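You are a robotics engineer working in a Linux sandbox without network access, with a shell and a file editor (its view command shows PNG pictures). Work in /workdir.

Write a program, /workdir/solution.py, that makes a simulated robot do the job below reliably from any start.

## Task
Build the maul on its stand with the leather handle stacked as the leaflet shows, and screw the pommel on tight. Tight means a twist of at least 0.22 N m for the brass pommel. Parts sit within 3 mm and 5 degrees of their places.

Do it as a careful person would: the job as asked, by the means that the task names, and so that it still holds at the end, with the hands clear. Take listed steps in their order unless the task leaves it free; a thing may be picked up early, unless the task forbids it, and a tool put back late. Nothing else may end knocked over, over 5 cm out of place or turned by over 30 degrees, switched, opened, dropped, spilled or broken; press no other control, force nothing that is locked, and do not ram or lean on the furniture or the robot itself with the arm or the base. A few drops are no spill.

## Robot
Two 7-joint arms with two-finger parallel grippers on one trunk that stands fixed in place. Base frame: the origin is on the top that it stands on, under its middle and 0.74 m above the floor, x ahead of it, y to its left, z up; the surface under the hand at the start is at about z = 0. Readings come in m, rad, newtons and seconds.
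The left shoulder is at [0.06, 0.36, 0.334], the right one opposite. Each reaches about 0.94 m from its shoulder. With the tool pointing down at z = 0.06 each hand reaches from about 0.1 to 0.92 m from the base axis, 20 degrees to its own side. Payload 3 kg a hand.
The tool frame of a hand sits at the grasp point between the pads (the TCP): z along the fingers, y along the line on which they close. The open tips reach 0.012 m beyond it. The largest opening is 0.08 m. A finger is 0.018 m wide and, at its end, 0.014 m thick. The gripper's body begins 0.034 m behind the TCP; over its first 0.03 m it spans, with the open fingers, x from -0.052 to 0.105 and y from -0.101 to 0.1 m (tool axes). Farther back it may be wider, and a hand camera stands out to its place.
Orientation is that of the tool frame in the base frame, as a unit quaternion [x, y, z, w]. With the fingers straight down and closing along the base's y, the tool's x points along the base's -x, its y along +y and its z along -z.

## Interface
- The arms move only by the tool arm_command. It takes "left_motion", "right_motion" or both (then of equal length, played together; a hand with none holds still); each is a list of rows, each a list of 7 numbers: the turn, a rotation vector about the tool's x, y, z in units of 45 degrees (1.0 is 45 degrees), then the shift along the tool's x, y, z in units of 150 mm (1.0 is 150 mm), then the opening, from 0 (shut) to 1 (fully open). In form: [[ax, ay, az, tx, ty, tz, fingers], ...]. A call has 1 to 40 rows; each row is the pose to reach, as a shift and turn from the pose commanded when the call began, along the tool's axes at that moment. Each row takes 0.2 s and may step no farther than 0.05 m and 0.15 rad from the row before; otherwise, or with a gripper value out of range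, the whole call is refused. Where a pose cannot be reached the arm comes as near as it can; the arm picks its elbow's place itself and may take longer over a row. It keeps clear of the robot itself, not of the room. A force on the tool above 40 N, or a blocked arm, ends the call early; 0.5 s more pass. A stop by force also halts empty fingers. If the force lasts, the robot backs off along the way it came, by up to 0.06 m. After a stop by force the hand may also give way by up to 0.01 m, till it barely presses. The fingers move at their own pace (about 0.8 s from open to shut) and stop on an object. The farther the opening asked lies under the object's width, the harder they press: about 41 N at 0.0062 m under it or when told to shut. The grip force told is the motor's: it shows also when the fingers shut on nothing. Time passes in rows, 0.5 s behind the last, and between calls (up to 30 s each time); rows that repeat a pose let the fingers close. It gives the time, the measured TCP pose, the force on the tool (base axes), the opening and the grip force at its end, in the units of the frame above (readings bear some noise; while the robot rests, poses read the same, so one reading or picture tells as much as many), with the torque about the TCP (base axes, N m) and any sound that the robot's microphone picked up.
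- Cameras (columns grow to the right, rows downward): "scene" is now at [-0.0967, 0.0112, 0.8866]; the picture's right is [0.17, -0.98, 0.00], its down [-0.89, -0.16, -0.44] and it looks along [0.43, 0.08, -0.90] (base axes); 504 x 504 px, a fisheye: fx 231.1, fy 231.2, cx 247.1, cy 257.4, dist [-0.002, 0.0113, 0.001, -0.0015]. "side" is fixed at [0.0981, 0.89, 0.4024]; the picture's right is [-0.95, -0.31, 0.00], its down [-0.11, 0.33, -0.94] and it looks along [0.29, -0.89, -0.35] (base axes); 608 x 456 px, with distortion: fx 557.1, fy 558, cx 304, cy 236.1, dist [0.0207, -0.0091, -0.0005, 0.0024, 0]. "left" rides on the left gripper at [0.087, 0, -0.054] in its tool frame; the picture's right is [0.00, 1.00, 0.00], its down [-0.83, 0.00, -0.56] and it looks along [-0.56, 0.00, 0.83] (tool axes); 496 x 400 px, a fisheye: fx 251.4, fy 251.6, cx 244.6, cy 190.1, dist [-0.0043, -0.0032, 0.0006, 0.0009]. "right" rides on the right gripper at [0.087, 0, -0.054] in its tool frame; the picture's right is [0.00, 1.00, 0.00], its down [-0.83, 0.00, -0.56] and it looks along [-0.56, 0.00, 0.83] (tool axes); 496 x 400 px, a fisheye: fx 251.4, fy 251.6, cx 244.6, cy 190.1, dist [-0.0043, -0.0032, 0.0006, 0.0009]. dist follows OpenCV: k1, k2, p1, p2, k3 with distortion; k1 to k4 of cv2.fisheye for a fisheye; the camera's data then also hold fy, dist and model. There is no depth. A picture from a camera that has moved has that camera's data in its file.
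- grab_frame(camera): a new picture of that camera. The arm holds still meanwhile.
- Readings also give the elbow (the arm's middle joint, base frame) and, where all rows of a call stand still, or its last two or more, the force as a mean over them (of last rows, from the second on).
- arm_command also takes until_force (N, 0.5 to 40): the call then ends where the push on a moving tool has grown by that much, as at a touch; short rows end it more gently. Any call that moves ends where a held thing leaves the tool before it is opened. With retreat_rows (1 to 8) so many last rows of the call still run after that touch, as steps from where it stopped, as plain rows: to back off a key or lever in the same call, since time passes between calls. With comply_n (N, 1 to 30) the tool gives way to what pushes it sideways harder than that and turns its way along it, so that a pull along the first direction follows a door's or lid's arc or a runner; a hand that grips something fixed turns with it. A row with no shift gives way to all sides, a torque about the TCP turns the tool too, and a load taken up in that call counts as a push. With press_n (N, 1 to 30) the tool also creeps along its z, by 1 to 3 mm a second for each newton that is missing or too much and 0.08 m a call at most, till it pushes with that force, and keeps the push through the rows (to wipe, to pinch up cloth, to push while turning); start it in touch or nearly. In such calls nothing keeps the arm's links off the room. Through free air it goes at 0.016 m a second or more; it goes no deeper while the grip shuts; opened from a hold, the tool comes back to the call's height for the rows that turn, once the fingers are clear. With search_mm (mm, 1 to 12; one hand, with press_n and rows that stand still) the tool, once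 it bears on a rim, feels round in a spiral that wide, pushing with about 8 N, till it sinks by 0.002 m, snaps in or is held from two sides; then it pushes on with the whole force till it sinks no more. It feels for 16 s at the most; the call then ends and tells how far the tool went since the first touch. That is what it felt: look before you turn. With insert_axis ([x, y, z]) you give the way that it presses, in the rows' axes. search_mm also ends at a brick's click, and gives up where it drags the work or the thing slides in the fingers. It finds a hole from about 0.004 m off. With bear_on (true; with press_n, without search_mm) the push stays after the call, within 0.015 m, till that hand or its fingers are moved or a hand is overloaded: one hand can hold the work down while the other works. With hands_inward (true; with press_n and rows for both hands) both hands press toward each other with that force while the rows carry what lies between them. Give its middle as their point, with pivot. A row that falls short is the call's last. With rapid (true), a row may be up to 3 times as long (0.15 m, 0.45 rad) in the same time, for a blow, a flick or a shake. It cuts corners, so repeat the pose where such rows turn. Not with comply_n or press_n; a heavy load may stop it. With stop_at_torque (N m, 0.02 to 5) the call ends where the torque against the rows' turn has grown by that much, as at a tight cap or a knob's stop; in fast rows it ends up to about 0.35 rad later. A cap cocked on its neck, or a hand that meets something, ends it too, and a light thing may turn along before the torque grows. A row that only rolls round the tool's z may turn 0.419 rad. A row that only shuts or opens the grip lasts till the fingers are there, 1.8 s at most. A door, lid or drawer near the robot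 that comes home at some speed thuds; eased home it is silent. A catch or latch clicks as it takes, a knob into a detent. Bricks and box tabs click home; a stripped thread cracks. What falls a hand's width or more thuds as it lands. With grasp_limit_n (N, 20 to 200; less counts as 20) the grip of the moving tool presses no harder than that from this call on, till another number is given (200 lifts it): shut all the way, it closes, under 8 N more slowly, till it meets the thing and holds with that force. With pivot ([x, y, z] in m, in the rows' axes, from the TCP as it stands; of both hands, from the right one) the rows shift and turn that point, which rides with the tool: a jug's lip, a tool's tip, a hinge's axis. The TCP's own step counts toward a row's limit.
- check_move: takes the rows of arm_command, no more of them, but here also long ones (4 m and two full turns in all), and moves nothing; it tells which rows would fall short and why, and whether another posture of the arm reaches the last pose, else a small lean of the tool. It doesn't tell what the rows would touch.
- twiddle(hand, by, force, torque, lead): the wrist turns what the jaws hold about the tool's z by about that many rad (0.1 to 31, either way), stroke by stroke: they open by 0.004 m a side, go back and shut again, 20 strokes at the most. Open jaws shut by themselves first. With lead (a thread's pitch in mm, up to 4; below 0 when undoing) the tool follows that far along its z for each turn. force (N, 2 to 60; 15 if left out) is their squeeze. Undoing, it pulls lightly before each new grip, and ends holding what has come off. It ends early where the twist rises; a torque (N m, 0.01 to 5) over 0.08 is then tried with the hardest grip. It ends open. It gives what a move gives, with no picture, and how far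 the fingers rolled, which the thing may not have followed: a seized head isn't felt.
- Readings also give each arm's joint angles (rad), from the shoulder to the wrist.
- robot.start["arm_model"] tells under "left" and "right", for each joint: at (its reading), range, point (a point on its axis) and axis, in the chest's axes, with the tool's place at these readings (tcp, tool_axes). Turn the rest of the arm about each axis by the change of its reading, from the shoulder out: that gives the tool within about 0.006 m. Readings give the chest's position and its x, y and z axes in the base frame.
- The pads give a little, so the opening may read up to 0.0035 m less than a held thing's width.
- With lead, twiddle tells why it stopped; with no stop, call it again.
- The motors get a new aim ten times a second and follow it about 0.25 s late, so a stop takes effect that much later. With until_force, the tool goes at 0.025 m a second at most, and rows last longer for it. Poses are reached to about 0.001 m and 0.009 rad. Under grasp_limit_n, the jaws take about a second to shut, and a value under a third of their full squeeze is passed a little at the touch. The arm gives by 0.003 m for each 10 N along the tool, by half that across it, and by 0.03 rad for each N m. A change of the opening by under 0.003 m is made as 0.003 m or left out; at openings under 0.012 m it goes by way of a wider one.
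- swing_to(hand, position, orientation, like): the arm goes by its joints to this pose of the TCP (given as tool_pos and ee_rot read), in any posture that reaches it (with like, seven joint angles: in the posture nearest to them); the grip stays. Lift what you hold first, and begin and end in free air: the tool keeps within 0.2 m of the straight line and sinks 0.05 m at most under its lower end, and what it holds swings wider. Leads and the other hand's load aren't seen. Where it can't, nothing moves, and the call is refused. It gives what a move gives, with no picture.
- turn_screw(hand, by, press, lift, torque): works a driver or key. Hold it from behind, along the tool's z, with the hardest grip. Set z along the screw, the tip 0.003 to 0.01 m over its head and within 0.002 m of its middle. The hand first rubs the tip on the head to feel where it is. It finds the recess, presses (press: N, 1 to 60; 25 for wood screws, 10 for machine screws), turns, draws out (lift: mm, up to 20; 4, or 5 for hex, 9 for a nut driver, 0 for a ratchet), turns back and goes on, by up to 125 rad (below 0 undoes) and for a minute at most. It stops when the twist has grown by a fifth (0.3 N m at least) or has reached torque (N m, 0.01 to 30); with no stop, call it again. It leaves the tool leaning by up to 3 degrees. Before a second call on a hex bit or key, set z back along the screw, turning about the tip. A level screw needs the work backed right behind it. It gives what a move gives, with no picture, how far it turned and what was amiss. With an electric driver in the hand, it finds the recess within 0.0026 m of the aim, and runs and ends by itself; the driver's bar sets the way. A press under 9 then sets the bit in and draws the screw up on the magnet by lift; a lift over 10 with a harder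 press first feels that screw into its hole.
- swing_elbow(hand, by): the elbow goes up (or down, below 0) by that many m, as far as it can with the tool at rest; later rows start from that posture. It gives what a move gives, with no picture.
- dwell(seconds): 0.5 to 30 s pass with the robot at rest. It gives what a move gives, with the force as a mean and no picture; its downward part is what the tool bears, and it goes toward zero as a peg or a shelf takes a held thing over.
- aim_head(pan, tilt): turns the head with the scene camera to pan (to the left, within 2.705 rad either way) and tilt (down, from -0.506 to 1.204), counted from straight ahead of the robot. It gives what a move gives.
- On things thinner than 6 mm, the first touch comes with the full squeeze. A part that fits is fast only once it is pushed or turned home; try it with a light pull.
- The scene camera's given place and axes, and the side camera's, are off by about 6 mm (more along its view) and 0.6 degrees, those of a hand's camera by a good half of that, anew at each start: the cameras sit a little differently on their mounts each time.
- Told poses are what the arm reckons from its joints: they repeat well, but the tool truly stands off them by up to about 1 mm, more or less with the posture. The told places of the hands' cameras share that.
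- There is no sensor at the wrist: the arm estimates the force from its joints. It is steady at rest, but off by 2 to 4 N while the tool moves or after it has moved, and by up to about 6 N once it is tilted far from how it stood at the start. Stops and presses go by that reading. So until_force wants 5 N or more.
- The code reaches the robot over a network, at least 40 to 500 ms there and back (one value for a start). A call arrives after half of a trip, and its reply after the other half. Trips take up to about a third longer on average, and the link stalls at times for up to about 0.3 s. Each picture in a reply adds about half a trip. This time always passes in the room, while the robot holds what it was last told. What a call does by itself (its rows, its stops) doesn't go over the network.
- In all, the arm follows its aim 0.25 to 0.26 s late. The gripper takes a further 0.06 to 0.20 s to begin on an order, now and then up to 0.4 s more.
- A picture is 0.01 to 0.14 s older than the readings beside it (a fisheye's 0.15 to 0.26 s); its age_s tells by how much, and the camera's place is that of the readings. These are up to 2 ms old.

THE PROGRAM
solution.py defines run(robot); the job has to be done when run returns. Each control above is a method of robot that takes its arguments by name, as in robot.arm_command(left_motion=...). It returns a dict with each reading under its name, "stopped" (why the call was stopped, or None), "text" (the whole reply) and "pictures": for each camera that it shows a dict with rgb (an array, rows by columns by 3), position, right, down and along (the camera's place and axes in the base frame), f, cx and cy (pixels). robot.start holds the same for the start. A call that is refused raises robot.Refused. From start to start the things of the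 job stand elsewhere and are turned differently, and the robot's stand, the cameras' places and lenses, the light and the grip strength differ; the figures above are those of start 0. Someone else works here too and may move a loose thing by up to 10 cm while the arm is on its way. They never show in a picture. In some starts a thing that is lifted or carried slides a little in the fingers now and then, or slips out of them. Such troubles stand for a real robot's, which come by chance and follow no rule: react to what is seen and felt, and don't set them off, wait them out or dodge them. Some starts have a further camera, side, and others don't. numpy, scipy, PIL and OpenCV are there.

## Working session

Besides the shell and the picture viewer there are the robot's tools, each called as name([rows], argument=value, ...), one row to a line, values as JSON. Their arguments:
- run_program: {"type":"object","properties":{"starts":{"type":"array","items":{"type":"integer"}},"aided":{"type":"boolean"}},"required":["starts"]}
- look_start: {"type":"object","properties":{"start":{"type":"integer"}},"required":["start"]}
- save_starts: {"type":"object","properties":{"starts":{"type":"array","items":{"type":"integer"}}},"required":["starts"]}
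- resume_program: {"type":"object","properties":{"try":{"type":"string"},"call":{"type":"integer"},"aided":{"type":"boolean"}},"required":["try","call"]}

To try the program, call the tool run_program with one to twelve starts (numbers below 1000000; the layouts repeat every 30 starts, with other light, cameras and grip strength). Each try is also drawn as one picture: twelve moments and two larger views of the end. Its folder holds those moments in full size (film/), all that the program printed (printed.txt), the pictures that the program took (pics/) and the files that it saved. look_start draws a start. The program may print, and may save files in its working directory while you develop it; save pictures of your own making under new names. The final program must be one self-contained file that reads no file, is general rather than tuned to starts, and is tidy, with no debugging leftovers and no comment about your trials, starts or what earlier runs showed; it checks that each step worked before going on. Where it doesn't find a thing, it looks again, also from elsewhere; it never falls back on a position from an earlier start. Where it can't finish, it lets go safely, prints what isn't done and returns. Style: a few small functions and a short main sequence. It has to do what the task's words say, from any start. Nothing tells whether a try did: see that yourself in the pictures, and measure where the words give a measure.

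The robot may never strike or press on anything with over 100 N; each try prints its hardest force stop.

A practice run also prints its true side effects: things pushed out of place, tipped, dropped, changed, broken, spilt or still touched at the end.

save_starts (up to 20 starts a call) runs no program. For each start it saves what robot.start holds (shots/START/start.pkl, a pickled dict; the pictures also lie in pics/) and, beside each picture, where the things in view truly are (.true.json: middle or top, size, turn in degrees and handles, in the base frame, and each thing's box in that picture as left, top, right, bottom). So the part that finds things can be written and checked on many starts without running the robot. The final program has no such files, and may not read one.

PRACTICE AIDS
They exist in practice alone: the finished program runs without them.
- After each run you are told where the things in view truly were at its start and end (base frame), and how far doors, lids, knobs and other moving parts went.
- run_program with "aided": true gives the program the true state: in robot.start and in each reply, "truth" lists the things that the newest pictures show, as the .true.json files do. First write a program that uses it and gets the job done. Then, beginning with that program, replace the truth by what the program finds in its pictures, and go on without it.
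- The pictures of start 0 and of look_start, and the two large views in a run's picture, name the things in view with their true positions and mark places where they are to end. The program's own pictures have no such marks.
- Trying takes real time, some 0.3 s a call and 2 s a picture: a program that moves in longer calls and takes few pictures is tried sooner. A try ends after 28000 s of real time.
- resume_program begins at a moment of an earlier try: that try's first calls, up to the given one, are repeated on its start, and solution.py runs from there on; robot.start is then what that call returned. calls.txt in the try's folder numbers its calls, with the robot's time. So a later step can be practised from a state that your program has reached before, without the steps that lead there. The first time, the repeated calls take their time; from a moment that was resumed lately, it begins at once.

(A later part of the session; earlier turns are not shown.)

run_program(starts=[6,8,10,17,23,24,26,5,14,19,21,25], aided=true)

```text
start 6: the program ran to its end; ended at 88 s after 61 calls; force stops 0; side effects: none; picture: runs/011_start6/film.png
truly, at the start (base frame, m): maul stand middle [0.353, 0.08, 0.013], turned -81.0 degrees; maul rod middle [0.577, 0.465, 0.015], turned -12.0 degrees; maul head middle [0.345, 0.538, 0.041], turned -147.0 degrees; brass bolster middle [0.365, 0.27, 0.015], turned -90.0 degrees; black leather disc middle [0.182, -0.252, 0.006], turned 98.0 degrees; turquoise leather spacer middle [0.26, 0.41, 0.02], turned -90.0 degrees; tan leather disc middle [0.447, -0.283, 0.013], turned 84.0 degrees; natural leather disc middle [0.214, 0.52, 0.012], turned -134.0 degrees; red leather spacer middle [0.26, -0.13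, 0.02], turned -90.0 degrees; tan leather disc middle [0.445, 0.343, 0.013], turned -69.0 degrees; red leather spacer middle [0.33, -0.34, 0.02], turned -90.0 degrees; natural leather disc middle [0.394, -0.166, 0.015], turned -73.0 degrees; tan leather disc middle [0.221, -0.309, 0.015], turned -72.0 degrees; turquoise leather spacer middle [0.33, -0.27, 0.02], turned -90.0 degrees; black leather disc middle [0.26, 0.34, 0.015], turned -90.0 degrees; steel washer middle [0.26, -0.2, 0.019], turned -90.0 degrees
truly, at the end (base frame, m): maul stand middle [0.353, 0.08, 0.013], turned -81.0 degrees; maul rod middle [0.577, 0.465, 0.015], turned -12.0 degrees; maul head middle [0.345, 0.538, 0.041], turned -147.0 degrees; brass bolster middle [0.365, 0.27, 0.015], turned -90.0 degrees; black leather disc middle [0.182, -0.252, 0.006], turned 98.0 degrees; turquoise leather spacer middle [0.26, 0.41, 0.02], turned -90.0 degrees; tan leather disc middle [0.447, -0.283, 0.013], turned 84.0 degrees; natural leather disc middle [0.214, 0.52, 0.012], turned -134.0 degrees; red leather spacer middle [0.26, -0.13, 0.02], turned -90.0 degrees; tan leather disc middle [0.445, 0.343, 0.013], turned -69.0 degrees; red leather spacer middle [0.33, -0.34, 0.02], turned -90.0 degrees; natural leather disc middle [0.394, -0.166, 0.015], turned -73.0 degrees; tan leather disc middle [0.221, -0.309, 0.015], turned -72.0 degrees; turquoise leather spacer middle [0.33, -0.27, 0.02], turned -90.0 degrees; black leather disc middle [0.26, 0.34, 0.015], turned -90.0 degrees; steel washer middle [0.26, -0.2, 0.019], turned -90.0 degrees
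it found no way there; nothing moved
it found no way there; nothing moved

start 8: the program ran to its end; ended at 83 s after 50 calls; force stops 0; side effects: none; picture: runs/011_start8/film.png
truly, at the start (base frame, m): maul stand middle [0.353, 0.069, 0.013], turned -118.0 degrees; maul rod middle [0.581, 0.376, 0.014], turned -3.0 degrees; maul head middle [0.34, 0.49, 0.044], turned 21.0 degrees; brass bolster middle [0.373, 0.411, 0.015], turned -47.0 degrees; black leather disc middle [0.132, -0.251, 0.006], turned 167.0 degrees; turquoise leather spacer middle [0.26, 0.41, 0.02], turned -90.0 degrees; tan leather disc middle [0.39, -0.121, 0.015], turned -137.0 degrees; natural leather disc middle [0.362, 0.326, 0.015], turned 81.0 degrees; red leather spacer middle [0.26, -0.13, 0.02], turned -90.0 degrees; tan leather disc middle [0.387, 0.241, 0.015], turned -166.0 degrees; red leather spacer middle [0.33, -0.34, 0.02], turned -90.0 degrees; natural leather disc middle [0.446, -0.211, 0.013], turned 159.0 degrees; tan leather disc middle [0.261, -0.283, 0.015], turned -123.0 degrees; turquoise leather spacer middle [0.33, -0.27, 0.02], turned -90.0 degrees; black leather disc middle [0.208, 0.423, 0.011], turned -179.0 degrees; steel washer middle [0.26, -0.2, 0.019], turned -90.0 degrees
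truly, at the end (base frame, m): maul stand middle [0.353, 0.069, 0.013], turned -118.0 degrees; maul rod middle [0.581, 0.376, 0.014], turned -3.0 degrees; maul head middle [0.34, 0.49, 0.044], turned 21.0 degrees; brass bolster middle [0.373, 0.411, 0.015], turned -47.0 degrees; black leather disc middle [0.132, -0.251, 0.006], turned 167.0 degrees; turquoise leather spacer middle [0.26, 0.41, 0.02], turned -90.0 degrees; tan leather disc middle [0.39, -0.121, 0.015], turned -137.0 degrees; natural leather disc middle [0.362, 0.326, 0.015], turned 81.0 degrees; red leather spacer middle [0.26, -0.13, 0.02], turned -90.0 degrees; tan leather disc middle [0.387, 0.241, 0.015], turned -166.0 degrees; red leather spacer middle [0.33, -0.34, 0.02], turned -90.0 degrees; natural leather disc middle [0.446, -0.211, 0.013], turned 159.0 degrees; tan leather disc middle [0.261, -0.283, 0.015], turned -123.0 degrees; turquoise leather spacer middle [0.33, -0.27, 0.02], turned -90.0 degrees; black leather disc middle [0.208, 0.423, 0.011], turned -179.0 degrees; steel washer middle [0.26, -0.2, 0.019], turned -90.0 degrees
the right arm cannot get there
the left arm cannot get there
the left arm stopped on its way
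no free way for the right arm
no free way for the right arm
no free way for the right arm
no free way for the right arm
steel washer [0.26, -0.2, 0.019] no free way for the right arm

start 10: the program ran to its end; ended at 58 s after 52 calls; force stops 0; side effects: none; picture: runs/011_start10/film.png
truly, at the start (base frame, m): maul stand middle [0.344, 0.087, 0.013], turned -94.0 degrees; maul rod middle [0.579, 0.435, 0.014], turned -100.0 degrees; maul head middle [0.392, 0.353, 0.044], turned -17.0 degrees; brass bolster middle [0.387, 0.252, 0.015], turned 116.0 degrees; black leather disc middle [0.154, -0.138, 0.006], turned 93.0 degrees; turquoise leather spacer middle [0.26, 0.41, 0.02], turned -90.0 degrees; tan leather disc middle [0.319, -0.134, 0.015], turned 74.0 degrees; natural leather disc middle [0.26, 0.27, 0.015], turned -90.0 degrees; red leather spacer middle [0.26, -0.13, 0.02], turned -90.0 degrees; tan leather disc middle [0.336, 0.505, 0.015], turned -46.0 degrees; red leather spacer middle [0.33, -0.34, 0.02], turned -90.0 degrees; natural leather disc middle [0.396, -0.173, 0.015], turned -101.0 degrees; tan leather disc middle [0.155, -0.258, 0.006], turned 153.0 degrees; turquoise leather spacer middle [0.33, -0.27, 0.02], turned -90.0 degrees; black leather disc middle [0.209, 0.48, 0.011], turned 42.0 degrees; steel washer middle [0.26, -0.2, 0.019], turned -90.0 degrees
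truly, at the end (base frame, m): maul stand middle [0.344, 0.087, 0.013], turned -94.0 degrees; maul rod middle [0.579, 0.435, 0.014], turned -100.0 degrees; maul head middle [0.392, 0.353, 0.044], turned -17.0 degrees; brass bolster middle [0.387, 0.252, 0.015], turned 116.0 degrees; black leather disc middle [0.154, -0.138, 0.006], turned 93.0 degrees; turquoise leather spacer middle [0.26, 0.41, 0.02], turned -90.0 degrees; tan leather disc middle [0.319, -0.134, 0.015], turned 74.0 degrees; natural leather disc middle [0.26, 0.27, 0.015], turned -90.0 degrees; red leather spacer middle [0.26, -0.13, 0.02], turned -90.0 degrees; tan leather disc middle [0.336, 0.505, 0.015], turned -46.0 degrees; red leather spacer middle [0.33, -0.34, 0.02], turned -90.0 degrees; natural leather disc middle [0.396, -0.173, 0.015], turned -101.0 degrees; tan leather disc middle [0.155, -0.258, 0.006], turned 153.0 degrees; turquoise leather spacer middle [0.33, -0.27, 0.02], turned -90.0 degrees; black leather disc middle [0.209, 0.48, 0.011], turned 42.0 degrees; steel washer middle [0.26, -0.2, 0.019], turned -90.0 degrees

start 17: the program ran to its end; ended at 60 s after 49 calls; force stops 2, the hardest at 40 N; side effects: none; picture: runs/011_start17/film.png
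truly, at the start (base frame, m): maul stand middle [0.277, 0.024, 0.013], turned -30.0 degrees; maul rod middle [0.273, 0.673, 0.002], turned 91.0 degrees; maul head middle [0.388, 0.39, 0.044], turned -177.0 degrees; brass bolster middle [0.339, 0.255, 0.015], turned 23.0 degrees; black leather disc middle [0.1, -0.135, 0.006], turned 44.0 degrees; turquoise leather spacer middle [0.212, 0.424, 0.02], turned -91.0 degrees; tan leather disc middle [0.388, -0.31, 0.015], turned 71.0 degrees; natural leather disc middle [0.21, 0.284, 0.015], turned -91.0 degrees; red leather spacer middle [0.21, -0.13, 0.02], turned -90.0 degrees; tan leather disc middle [0.26, 0.438, 0.015], turned -11.0 degrees; red leather spacer middle [0.28, -0.34, 0.02], turned -90.0 degrees; natural leather disc middle [0.359, -0.102, 0.015], turned 121.0 degrees; tan leather disc middle [0.207, -0.312, 0.015], turned 98.0 degrees; turquoise leather spacer middle [0.28, -0.27, 0.02], turned -90.0 degrees; black leather disc middle [0.347, 0.503, 0.015], turned -159.0 degrees; steel washer middle [0.21, -0.2, 0.019], turned -90.0 degrees
truly, at the end (base frame, m): maul stand middle [0.277, 0.024, 0.013], turned -30.0 degrees; maul rod middle [0.273, 0.673, 0.002], turned 91.0 degrees; maul head middle [0.388, 0.39, 0.044], turned -177.0 degrees; brass bolster middle [0.339, 0.255, 0.015], turned 23.0 degrees; black leather disc middle [0.1, -0.135, 0.006], turned 44.0 degrees; turquoise leather spacer middle [0.212, 0.424, 0.02], turned -91.0 degrees; tan leather disc middle [0.388, -0.31, 0.015], turned 71.0 degrees; natural leather disc middle [0.21, 0.284, 0.015], turned -91.0 degrees; red leather spacer middle [0.21, -0.13, 0.02], turned -90.0 degrees; tan leather disc middle [0.26, 0.438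, 0.015], turned -11.0 degrees; red leather spacer middle [0.28, -0.34, 0.02], turned -90.0 degrees; natural leather disc middle [0.359, -0.102, 0.015], turned 121.0 degrees; tan leather disc middle [0.207, -0.312, 0.015], turned 98.0 degrees; turquoise leather spacer middle [0.28, -0.27, 0.02], turned -90.0 degrees; black leather disc middle [0.347, 0.503, 0.015], turned -159.0 degrees; steel washer middle [0.21, -0.2, 0.019], turned -90.0 degrees
the left arm stopped on its way

start 23: the program ran to its end; ended at 89 s after 53 calls; force stops 0; side effects: none; picture: runs/011_start23/film.png
truly, at the start (base frame, m): maul stand middle [0.326, -0.059, 0.013], turned 81.0 degrees; maul rod middle [0.587, 0.369, 0.014], turned 98.0 degrees; maul head middle [0.334, 0.363, 0.044], turned -89.0 degrees; brass bolster middle [0.417, 0.261, 0.015], turned 31.0 degrees; black leather disc middle [0.226, -0.35, 0.015], turned 12.0 degrees; turquoise leather spacer middle [0.256, 0.328, 0.02], turned -91.0 degrees; tan leather disc middle [0.248, -0.483, 0.014], turned -68.0 degrees; natural leather disc middle [0.365, 0.191, 0.015], turned 155.0 degrees; red leather spacer middle [0.26, -0.23, 0.02], turned -90.0 degrees; tan leather disc middle [0.258, 0.398, 0.015], turned -91.0 degrees; red leather spacer middle [0.33, -0.44, 0.02], turned -90.0 degrees; natural leather disc middle [0.377, -0.225, 0.015], turned -59.0 degrees; tan leather disc middle [0.21, -0.231, 0.011], turned 172.0 degrees; turquoise leather spacer middle [0.33, -0.37, 0.02], turned -90.0 degrees; black leather disc middle [0.254, 0.258, 0.015], turned -91.0 degrees; steel washer middle [0.26, -0.3, 0.019], turned -90.0 degrees
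truly, at the end (base frame, m): maul stand middle [0.326, -0.059, 0.013], turned 81.0 degrees; maul rod middle [0.587, 0.369, 0.014], turned 98.0 degrees; maul head middle [0.334, 0.363, 0.044], turned -89.0 degrees; brass bolster middle [0.417, 0.261, 0.015], turned 31.0 degrees; black leather disc middle [0.226, -0.35, 0.015], turned 12.0 degrees; turquoise leather spacer middle [0.256, 0.328, 0.02], turned -91.0 degrees; tan leather disc middle [0.248, -0.483, 0.014], turned -68.0 degrees; natural leather disc middle [0.365, 0.191, 0.015], turned 155.0 degrees; red leather spacer middle [0.26, -0.23, 0.02], turned -90.0 degrees; tan leather disc middle [0.258, 0.398, 0.015], turned -91.0 degrees; red leather spacer middle [0.33, -0.44, 0.02], turned -90.0 degrees; natural leather disc middle [0.377, -0.225, 0.015], turned -59.0 degrees; tan leather disc middle [0.21, -0.231, 0.011], turned 172.0 degrees; turquoise leather spacer middle [0.33, -0.37, 0.02], turned -90.0 degrees; black leather disc middle [0.254, 0.258, 0.015], turned -91.0 degrees; steel washer middle [0.26, -0.3, 0.019], turned -90.0 degrees
no free way for the right arm
no free way for the right arm
no free way for the right arm
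no free way for the right arm
tan leather disc [0.258, 0.398, 0.015] the right arm cannot get there
no free way for the right arm
it found no way there; nothing moved

start 24: the program ran to its end; ended at 68 s after 58 calls; force stops 5, the hardest at 89 N; side effects: none; picture: runs/011_start24/film.png
truly, at the start (base frame, m): maul stand middle [0.356, 0.009, 0.013], turned 160.0 degrees; maul rod middle [0.362, 0.631, 0.0], turned 5.0 degrees; maul head middle [0.367, 0.258, 0.044], turned 117.0 degrees; brass bolster middle [0.453, 0.304, 0.011], turned -123.0 degrees; black leather disc middle [0.206, -0.381, 0.011], turned -64.0 degrees; turquoise leather spacer middle [0.26, 0.36, 0.02], turned -90.0 degrees; tan leather disc middle [0.348, -0.182, 0.015], turned -22.0 degrees; natural leather disc middle [0.26, 0.22, 0.015], turned -90.0 degrees; red leather spacer middle [0.26, -0.18, 0.02], turned -90.0 degrees; tan leather disc middle [0.368, 0.362, 0.015], turned 132.0 degrees; red leather spacer middle [0.33, -0.39, 0.02], turned -90.0 degrees; natural leather disc middle [0.382, -0.32, 0.015], turned 80.0 degrees; tan leather disc middle [0.193, -0.236, 0.006], turned -141.0 degrees; turquoise leather spacer middle [0.33, -0.32, 0.02], turned -90.0 degrees; black leather disc middle [0.438, 0.413, 0.015], turned -166.0 degrees; steel washer middle [0.26, -0.25, 0.019], turned -90.0 degrees
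truly, at the end (base frame, m): maul stand middle [0.356, 0.009, 0.013], turned 160.0 degrees; maul rod middle [0.362, 0.631, 0.0], turned 5.0 degrees; maul head middle [0.367, 0.258, 0.044], turned 117.0 degrees; brass bolster middle [0.453, 0.304, 0.011], turned -123.0 degrees; black leather disc middle [0.206, -0.381, 0.011], turned -64.0 degrees; turquoise leather spacer middle [0.26, 0.36, 0.02], turned -90.0 degrees; tan leather disc middle [0.348, -0.182, 0.015], turned -22.0 degrees; natural leather disc middle [0.26, 0.22, 0.015], turned -90.0 degrees; red leather spacer middle [0.26, -0.18, 0.02], turned -90.0 degrees; tan leather disc middle [0.368, 0.362, 0.015], turned 132.0 degrees; red leather spacer middle [0.33, -0.39, 0.02], turned -90.0 degrees; natural leather disc middle [0.382, -0.32, 0.015], turned 80.0 degrees; tan leather disc middle [0.193, -0.236, 0.006], turned -141.0 degrees; turquoise leather spacer middle [0.33, -0.32, 0.02], turned -90.0 degrees; black leather disc middle [0.438, 0.413, 0.015], turned -166.0 degrees; steel washer middle [0.26, -0.25, 0.019], turned -90.0 degrees
the left arm stopped on its way
the left arm stopped on its way
the left arm stopped on its way

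start 26: the program ran to its end; ended at 69 s after 52 calls; force stops 0; side effects: none; picture: runs/011_start26/film.png
truly, at the start (base frame, m): maul stand middle [0.33, 0.049, 0.013], turned 113.0 degrees; maul rod middle [0.569, 0.508, 0.014], turned -85.0 degrees; maul head middle [0.226, 0.492, 0.044], turned -71.0 degrees; brass bolster middle [0.364, 0.331, 0.015], turned -127.0 degrees; black leather disc middle [0.146, -0.242, 0.006], turned 142.0 degrees; turquoise leather spacer middle [0.253, 0.422, 0.02], turned -90.0 degrees; tan leather disc middle [0.391, -0.095, 0.015], turned 149.0 degrees; natural leather disc middle [0.363, 0.402, 0.015], turned -77.0 degrees; red leather spacer middle [0.249, -0.143, 0.02], turned -87.0 degrees; tan leather disc middle [0.432, 0.402, 0.015], turned 100.0 degrees; red leather spacer middle [0.331, -0.348, 0.02], turned -87.0 degrees; natural leather disc middle [0.375, -0.227, 0.015], turned 75.0 degrees; tan leather disc middle [0.241, -0.358, 0.015], turned 173.0 degrees; turquoise leather spacer middle [0.327, -0.278, 0.02], turned -87.0 degrees; black leather disc middle [0.252, 0.352, 0.015], turned -90.0 degrees; steel washer middle [0.253, -0.213, 0.019], turned -87.0 degrees
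truly, at the end (base frame, m): maul stand middle [0.33, 0.049, 0.013], turned 113.0 degrees; maul rod middle [0.569, 0.508, 0.014], turned -85.0 degrees; maul head middle [0.226, 0.492, 0.044], turned -71.0 degrees; brass bolster middle [0.364, 0.331, 0.015], turned -127.0 degrees; black leather disc middle [0.146, -0.242, 0.006], turned 142.0 degrees; turquoise leather spacer middle [0.253, 0.422, 0.02], turned -90.0 degrees; tan leather disc middle [0.391, -0.095, 0.015], turned 149.0 degrees; natural leather disc middle [0.363, 0.402, 0.015], turned -77.0 degrees; red leather spacer middle [0.249, -0.143, 0.02], turned -87.0 degrees; tan leather disc middle [0.432, 0.402, 0.015], turned 100.0 degrees; red leather spacer middle [0.331, -0.348, 0.02], turned -87.0 degrees; natural leather disc middle [0.375, -0.227, 0.015], turned 75.0 degrees; tan leather disc middle [0.241, -0.358, 0.015], turned 173.0 degrees; turquoise leather spacer middle [0.327, -0.278, 0.02], turned -87.0 degrees; black leather disc middle [0.252, 0.352, 0.015], turned -90.0 degrees; steel washer middle [0.253, -0.213, 0.019], turned -87.0 degrees

start 5: the program ran to its end; ended at 71 s after 53 calls; force stops 1, the hardest at 40 N; side effects: none; picture: runs/011_start5/film.png
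truly, at the start (base frame, m): maul stand middle [0.354, 0.065, 0.013], turned 130.0 degrees; maul rod middle [0.332, 0.473, 0.113], turned 145.0 degrees; maul head middle [0.458, 0.416, 0.041], turned -52.0 degrees; brass bolster middle [0.364, 0.232, 0.014], turned -141.0 degrees; black leather disc middle [0.156, -0.122, 0.006], turned -71.0 degrees; turquoise leather spacer middle [0.26, 0.415, 0.02], turned -90.0 degrees; tan leather disc middle [0.407, -0.224, 0.015], turned -58.0 degrees; natural leather disc middle [0.377, 0.365, 0.015], turned -101.0 degrees; red leather spacer middle [0.26, -0.13, 0.02], turned -90.0 degrees; tan leather disc middle [0.214, 0.524, 0.012], turned -100.0 degrees; red leather spacer middle [0.33, -0.34, 0.02], turned -90.0 degrees; natural leather disc middle [0.4, -0.147, 0.015], turned 47.0 degrees; tan leather disc middle [0.26, -0.285, 0.015], turned 170.0 degrees; turquoise leather spacer middle [0.33, -0.27, 0.02], turned -90.0 degrees; black leather disc middle [0.216, 0.47, 0.013], turned -164.0 degrees; steel washer middle [0.26, -0.2, 0.019], turned -90.0 degrees
truly, at the end (base frame, m): maul stand middle [0.354, 0.065, 0.013], turned 130.0 degrees; maul rod middle [0.332, 0.473, 0.113], turned 145.0 degrees; maul head middle [0.458, 0.416, 0.041], turned -52.0 degrees; brass bolster middle [0.364, 0.232, 0.014], turned -141.0 degrees; black leather disc middle [0.156, -0.122, 0.006], turned -71.0 degrees; turquoise leather spacer middle [0.26, 0.415, 0.02], turned -90.0 degrees; tan leather disc middle [0.407, -0.224, 0.015], turned -58.0 degrees; natural leather disc middle [0.377, 0.365, 0.015], turned -101.0 degrees; red leather spacer middle [0.26, -0.13, 0.02], turned -90.0 degrees; tan leather disc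 middle [0.214, 0.524, 0.012], turned -100.0 degrees; red leather spacer middle [0.33, -0.34, 0.02], turned -90.0 degrees; natural leather disc middle [0.4, -0.147, 0.015], turned 47.0 degrees; tan leather disc middle [0.26, -0.285, 0.015], turned 170.0 degrees; turquoise leather spacer middle [0.33, -0.27, 0.02], turned -90.0 degrees; black leather disc middle [0.216, 0.47, 0.013], turned -164.0 degrees; steel washer middle [0.26, -0.2, 0.019], turned -90.0 degrees
the left arm stopped on its way
no free way for the left arm
black leather disc [0.216, 0.47, 0.013] the left arm cannot get there

start 14: the program ran to its end; ended at 58 s after 45 calls; force stops 1, the hardest at 40 N; side effects: none; picture: runs/011_start14/film.png
truly, at the start (base frame, m): maul stand middle [0.312, 0.022, 0.013], turned 177.0 degrees; maul rod middle [0.363, 0.456, 0.113], turned -92.0 degrees; maul head middle [0.451, 0.415, 0.041], turned 139.0 degrees; brass bolster middle [0.374, 0.278, 0.015], turned 156.0 degrees; black leather disc middle [0.222, -0.276, 0.015], turned 19.0 degrees; turquoise leather spacer middle [0.258, 0.434, 0.02], turned -92.0 degrees; tan leather disc middle [0.422, -0.291, 0.015], turned -38.0 degrees; natural leather disc middle [0.365, 0.346, 0.015], turned 8.0 degrees; red leather spacer middle [0.26, -0.13, 0.02], turned -90.0 degrees; tan leather disc middle [0.284, 0.532, 0.015], turned 39.0 degrees; red leather spacer middle [0.33, -0.34, 0.02], turned -90.0 degrees; natural leather disc middle [0.362, -0.169, 0.015], turned -71.0 degrees; tan leather disc middle [0.119, -0.244, 0.006], turned -178.0 degrees; turquoise leather spacer middle [0.33, -0.27, 0.02], turned -90.0 degrees; black leather disc middle [0.397, 0.531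, 0.015], turned -148.0 degrees; steel washer middle [0.26, -0.2, 0.019], turned -90.0 degrees
truly, at the end (base frame, m): maul stand middle [0.312, 0.022, 0.013], turned 177.0 degrees; maul rod middle [0.363, 0.456, 0.113], turned -92.0 degrees; maul head middle [0.451, 0.415, 0.041], turned 139.0 degrees; brass bolster middle [0.374, 0.278, 0.015], turned 156.0 degrees; black leather disc middle [0.222, -0.276, 0.015], turned 19.0 degrees; turquoise leather spacer middle [0.258, 0.434, 0.02], turned -92.0 degrees; tan leather disc middle [0.422, -0.291, 0.015], turned -38.0 degrees; natural leather disc middle [0.365, 0.346, 0.015], turned 8.0 degrees; red leather spacer middle [0.26, -0.13, 0.02], turned -90.0 degrees; tan leather disc middle [0.284, 0.532, 0.015], turned 39.0 degrees; red leather spacer middle [0.33, -0.34, 0.02], turned -90.0 degrees; natural leather disc middle [0.362, -0.169, 0.015], turned -71.0 degrees; tan leather disc middle [0.119, -0.244, 0.006], turned -178.0 degrees; turquoise leather spacer middle [0.33, -0.27, 0.02], turned -90.0 degrees; black leather disc middle [0.397, 0.531, 0.015], turned -148.0 degrees; steel washer middle [0.26, -0.2, 0.019], turned -90.0 degrees
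turquoise leather spacer [0.258, 0.434, 0.02] no free way for the left arm

start 19: the program ran to its end; ended at 72 s after 48 calls; force stops 0; side effects: none; picture: runs/011_start19/film.png
truly, at the start (base frame, m): maul stand middle [0.358, -0.196, 0.013], turned 153.0 degrees; maul rod middle [0.364, 0.333, 0.113], turned 89.0 degrees; maul head middle [0.358, 0.159, 0.044], turned -90.0 degrees; brass bolster middle [0.444, 0.211, 0.011], turned 106.0 degrees; black leather disc middle [0.235, -0.461, 0.015], turned -180.0 degrees; turquoise leather spacer middle [0.252, 0.224, 0.02], turned -90.0 degrees; tan leather disc middle [0.4, -0.538, 0.015], turned 58.0 degrees; natural leather disc middle [0.207, 0.322, 0.013], turned 125.0 degrees; red leather spacer middle [0.26, -0.33, 0.02], turned -90.0 degrees; tan leather disc middle [0.365, 0.06, 0.015], turned -119.0 degrees; red leather spacer middle [0.33, -0.54, 0.02], turned -90.0 degrees; natural leather disc middle [0.402, -0.339, 0.015], turned -92.0 degrees; tan leather disc middle [0.235, -0.555, 0.015], turned -40.0 degrees; turquoise leather spacer middle [0.33, -0.47, 0.02], turned -90.0 degrees; black leather disc middle [0.422, 0.274, 0.015], turned -86.0 degrees; steel washer middle [0.26, -0.4, 0.019], turned -90.0 degrees
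truly, at the end (base frame, m): maul stand middle [0.358, -0.196, 0.013], turned 153.0 degrees; maul rod middle [0.364, 0.333, 0.113], turned 89.0 degrees; maul head middle [0.358, 0.159, 0.044], turned -90.0 degrees; brass bolster middle [0.444, 0.211, 0.011], turned 106.0 degrees; black leather disc middle [0.235, -0.461, 0.015], turned -180.0 degrees; turquoise leather spacer middle [0.252, 0.224, 0.02], turned -90.0 degrees; tan leather disc middle [0.4, -0.538, 0.015], turned 58.0 degrees; natural leather disc middle [0.207, 0.322, 0.013], turned 125.0 degrees; red leather spacer middle [0.26, -0.33, 0.02], turned -90.0 degrees; tan leather disc middle [0.365, 0.06, 0.015], turned -119.0 degrees; red leather spacer middle [0.33, -0.54, 0.02], turned -90.0 degrees; natural leather disc middle [0.402, -0.339, 0.015], turned -92.0 degrees; tan leather disc middle [0.235, -0.555, 0.015], turned -40.0 degrees; turquoise leather spacer middle [0.33, -0.47, 0.02], turned -90.0 degrees; black leather disc middle [0.422, 0.274, 0.015], turned -86.0 degrees; steel washer middle [0.26, -0.4, 0.019], turned -90.0 degrees
the right arm cannot get there
the left arm cannot get there

start 21: the program ran to its end; ended at 57 s after 49 calls; force stops 0; side effects: none; picture: runs/011_start21/film.png
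truly, at the start (base frame, m): maul stand middle [0.346, 0.037, 0.013], turned -143.0 degrees; maul rod middle [0.419, 0.48, 0.113], turned 55.0 degrees; maul head middle [0.353, 0.351, 0.044], turned -94.0 degrees; brass bolster middle [0.375, 0.273, 0.015], turned -50.0 degrees; black leather disc middle [0.211, -0.344, 0.012], turned 164.0 degrees; turquoise leather spacer middle [0.253, 0.423, 0.02], turned -94.0 degrees; tan leather disc middle [0.392, -0.392, 0.011], turned 53.0 degrees; natural leather disc middle [0.208, 0.5, 0.011], turned -174.0 degrees; red leather spacer middle [0.26, -0.13, 0.02], turned -90.0 degrees; tan leather disc middle [0.337, 0.472, 0.015], turned 58.0 degrees; red leather spacer middle [0.33, -0.34, 0.02], turned -90.0 degrees; natural leather disc middle [0.411, -0.105, 0.015], turned 25.0 degrees; tan leather disc middle [0.127, -0.116, 0.006], turned 93.0 degrees; turquoise leather spacer middle [0.33, -0.27, 0.02], turned -90.0 degrees; black leather disc middle [0.248, 0.353, 0.015], turned -94.0 degrees; steel washer middle [0.26, -0.2, 0.019], turned -90.0 degrees
truly, at the end (base frame, m): maul stand middle [0.346, 0.037, 0.013], turned -143.0 degrees; maul rod middle [0.419, 0.48, 0.113], turned 55.0 degrees; maul head middle [0.353, 0.351, 0.044], turned -94.0 degrees; brass bolster middle [0.375, 0.273, 0.015], turned -50.0 degrees; black leather disc middle [0.211, -0.344, 0.012], turned 164.0 degrees; turquoise leather spacer middle [0.253, 0.423, 0.02], turned -94.0 degrees; tan leather disc middle [0.392, -0.392, 0.011], turned 53.0 degrees; natural leather disc middle [0.208, 0.5, 0.011], turned -174.0 degrees; red leather spacer middle [0.26, -0.13, 0.02], turned -90.0 degrees; tan leather disc middle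 [0.337, 0.472, 0.015], turned 58.0 degrees; red leather spacer middle [0.33, -0.34, 0.02], turned -90.0 degrees; natural leather disc middle [0.411, -0.105, 0.015], turned 25.0 degrees; tan leather disc middle [0.127, -0.116, 0.006], turned 93.0 degrees; turquoise leather spacer middle [0.33, -0.27, 0.02], turned -90.0 degrees; black leather disc middle [0.248, 0.353, 0.015], turned -94.0 degrees; steel washer middle [0.26, -0.2, 0.019], turned -90.0 degrees
black leather disc [0.248, 0.353, 0.015] no free way for the left arm
it found no way there; nothing moved
tan leather disc [0.392, -0.392, 0.011] it found no way there; nothing moved

start 25: the program ran to its end; ended at 55 s after 47 calls; force stops 0; side effects: none; picture: runs/011_start25/film.png
truly, at the start (base frame, m): maul stand middle [0.363, 0.022, 0.013], turned 14.0 degrees; maul rod middle [0.357, 0.311, 0.113], turned 153.0 degrees; maul head middle [0.386, 0.519, 0.041], turned -2.0 degrees; brass bolster middle [0.442, 0.38, 0.014], turned -73.0 degrees; black leather disc middle [0.177, -0.119, 0.006], turned 62.0 degrees; turquoise leather spacer middle [0.258, 0.394, 0.02], turned -90.0 degrees; tan leather disc middle [0.383, -0.185, 0.015], turned -25.0 degrees; natural leather disc middle [0.258, 0.254, 0.015], turned -90.0 degrees; red leather spacer middle [0.26, -0.13, 0.02], turned -90.0 degrees; tan leather disc middle [0.283, 0.498, 0.015], turned -4.0 degrees; red leather spacer middle [0.33, -0.34, 0.02], turned -90.0 degrees; natural leather disc middle [0.438, -0.185, 0.015], turned 84.0 degrees; tan leather disc middle [0.098, -0.228, 0.006], turned 73.0 degrees; turquoise leather spacer middle [0.33, -0.27, 0.02], turned -90.0 degrees; black leather disc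 middle [0.212, 0.515, 0.011], turned 172.0 degrees; steel washer middle [0.26, -0.2, 0.019], turned -90.0 degrees
truly, at the end (base frame, m): maul stand middle [0.363, 0.022, 0.013], turned 14.0 degrees; maul rod middle [0.357, 0.311, 0.113], turned 153.0 degrees; maul head middle [0.386, 0.519, 0.041], turned -2.0 degrees; brass bolster middle [0.442, 0.38, 0.014], turned -73.0 degrees; black leather disc middle [0.177, -0.119, 0.006], turned 62.0 degrees; turquoise leather spacer middle [0.258, 0.394, 0.02], turned -90.0 degrees; tan leather disc middle [0.383, -0.185, 0.015], turned -25.0 degrees; natural leather disc middle [0.258, 0.254, 0.015], turned -90.0 degrees; red leather spacer middle [0.26, -0.13, 0.02], turned -90.0 degrees; tan leather disc middle [0.283, 0.498, 0.015], turned -4.0 degrees; red leather spacer middle [0.33, -0.34, 0.02], turned -90.0 degrees; natural leather disc middle [0.438, -0.185, 0.015], turned 84.0 degrees; tan leather disc middle [0.098, -0.228, 0.006], turned 73.0 degrees; turquoise leather spacer middle [0.33, -0.27, 0.02], turned -90.0 degrees; black leather disc middle [0.212, 0.515, 0.011], turned 172.0 degrees; steel washer middle [0.26, -0.2, 0.019], turned -90.0 degrees
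```

```bash
cd /workdir && ls && wc -l src/*.py *.py
```

```text
__pycache__
base.py
dev.py
geo.py
kin.py
mont.py
pics
rec.py
runs
shots
solution.py
src
start0
v
   50 src/a_head.py
   44 src/b_view.py
  242 src/c_arm.py
   34 src/d_room.py
   51 base.py
    4 dev.py
   44 geo.py
   72 kin.py
   18 mont.py
   33 rec.py
   46 solution.py
  638 total
```

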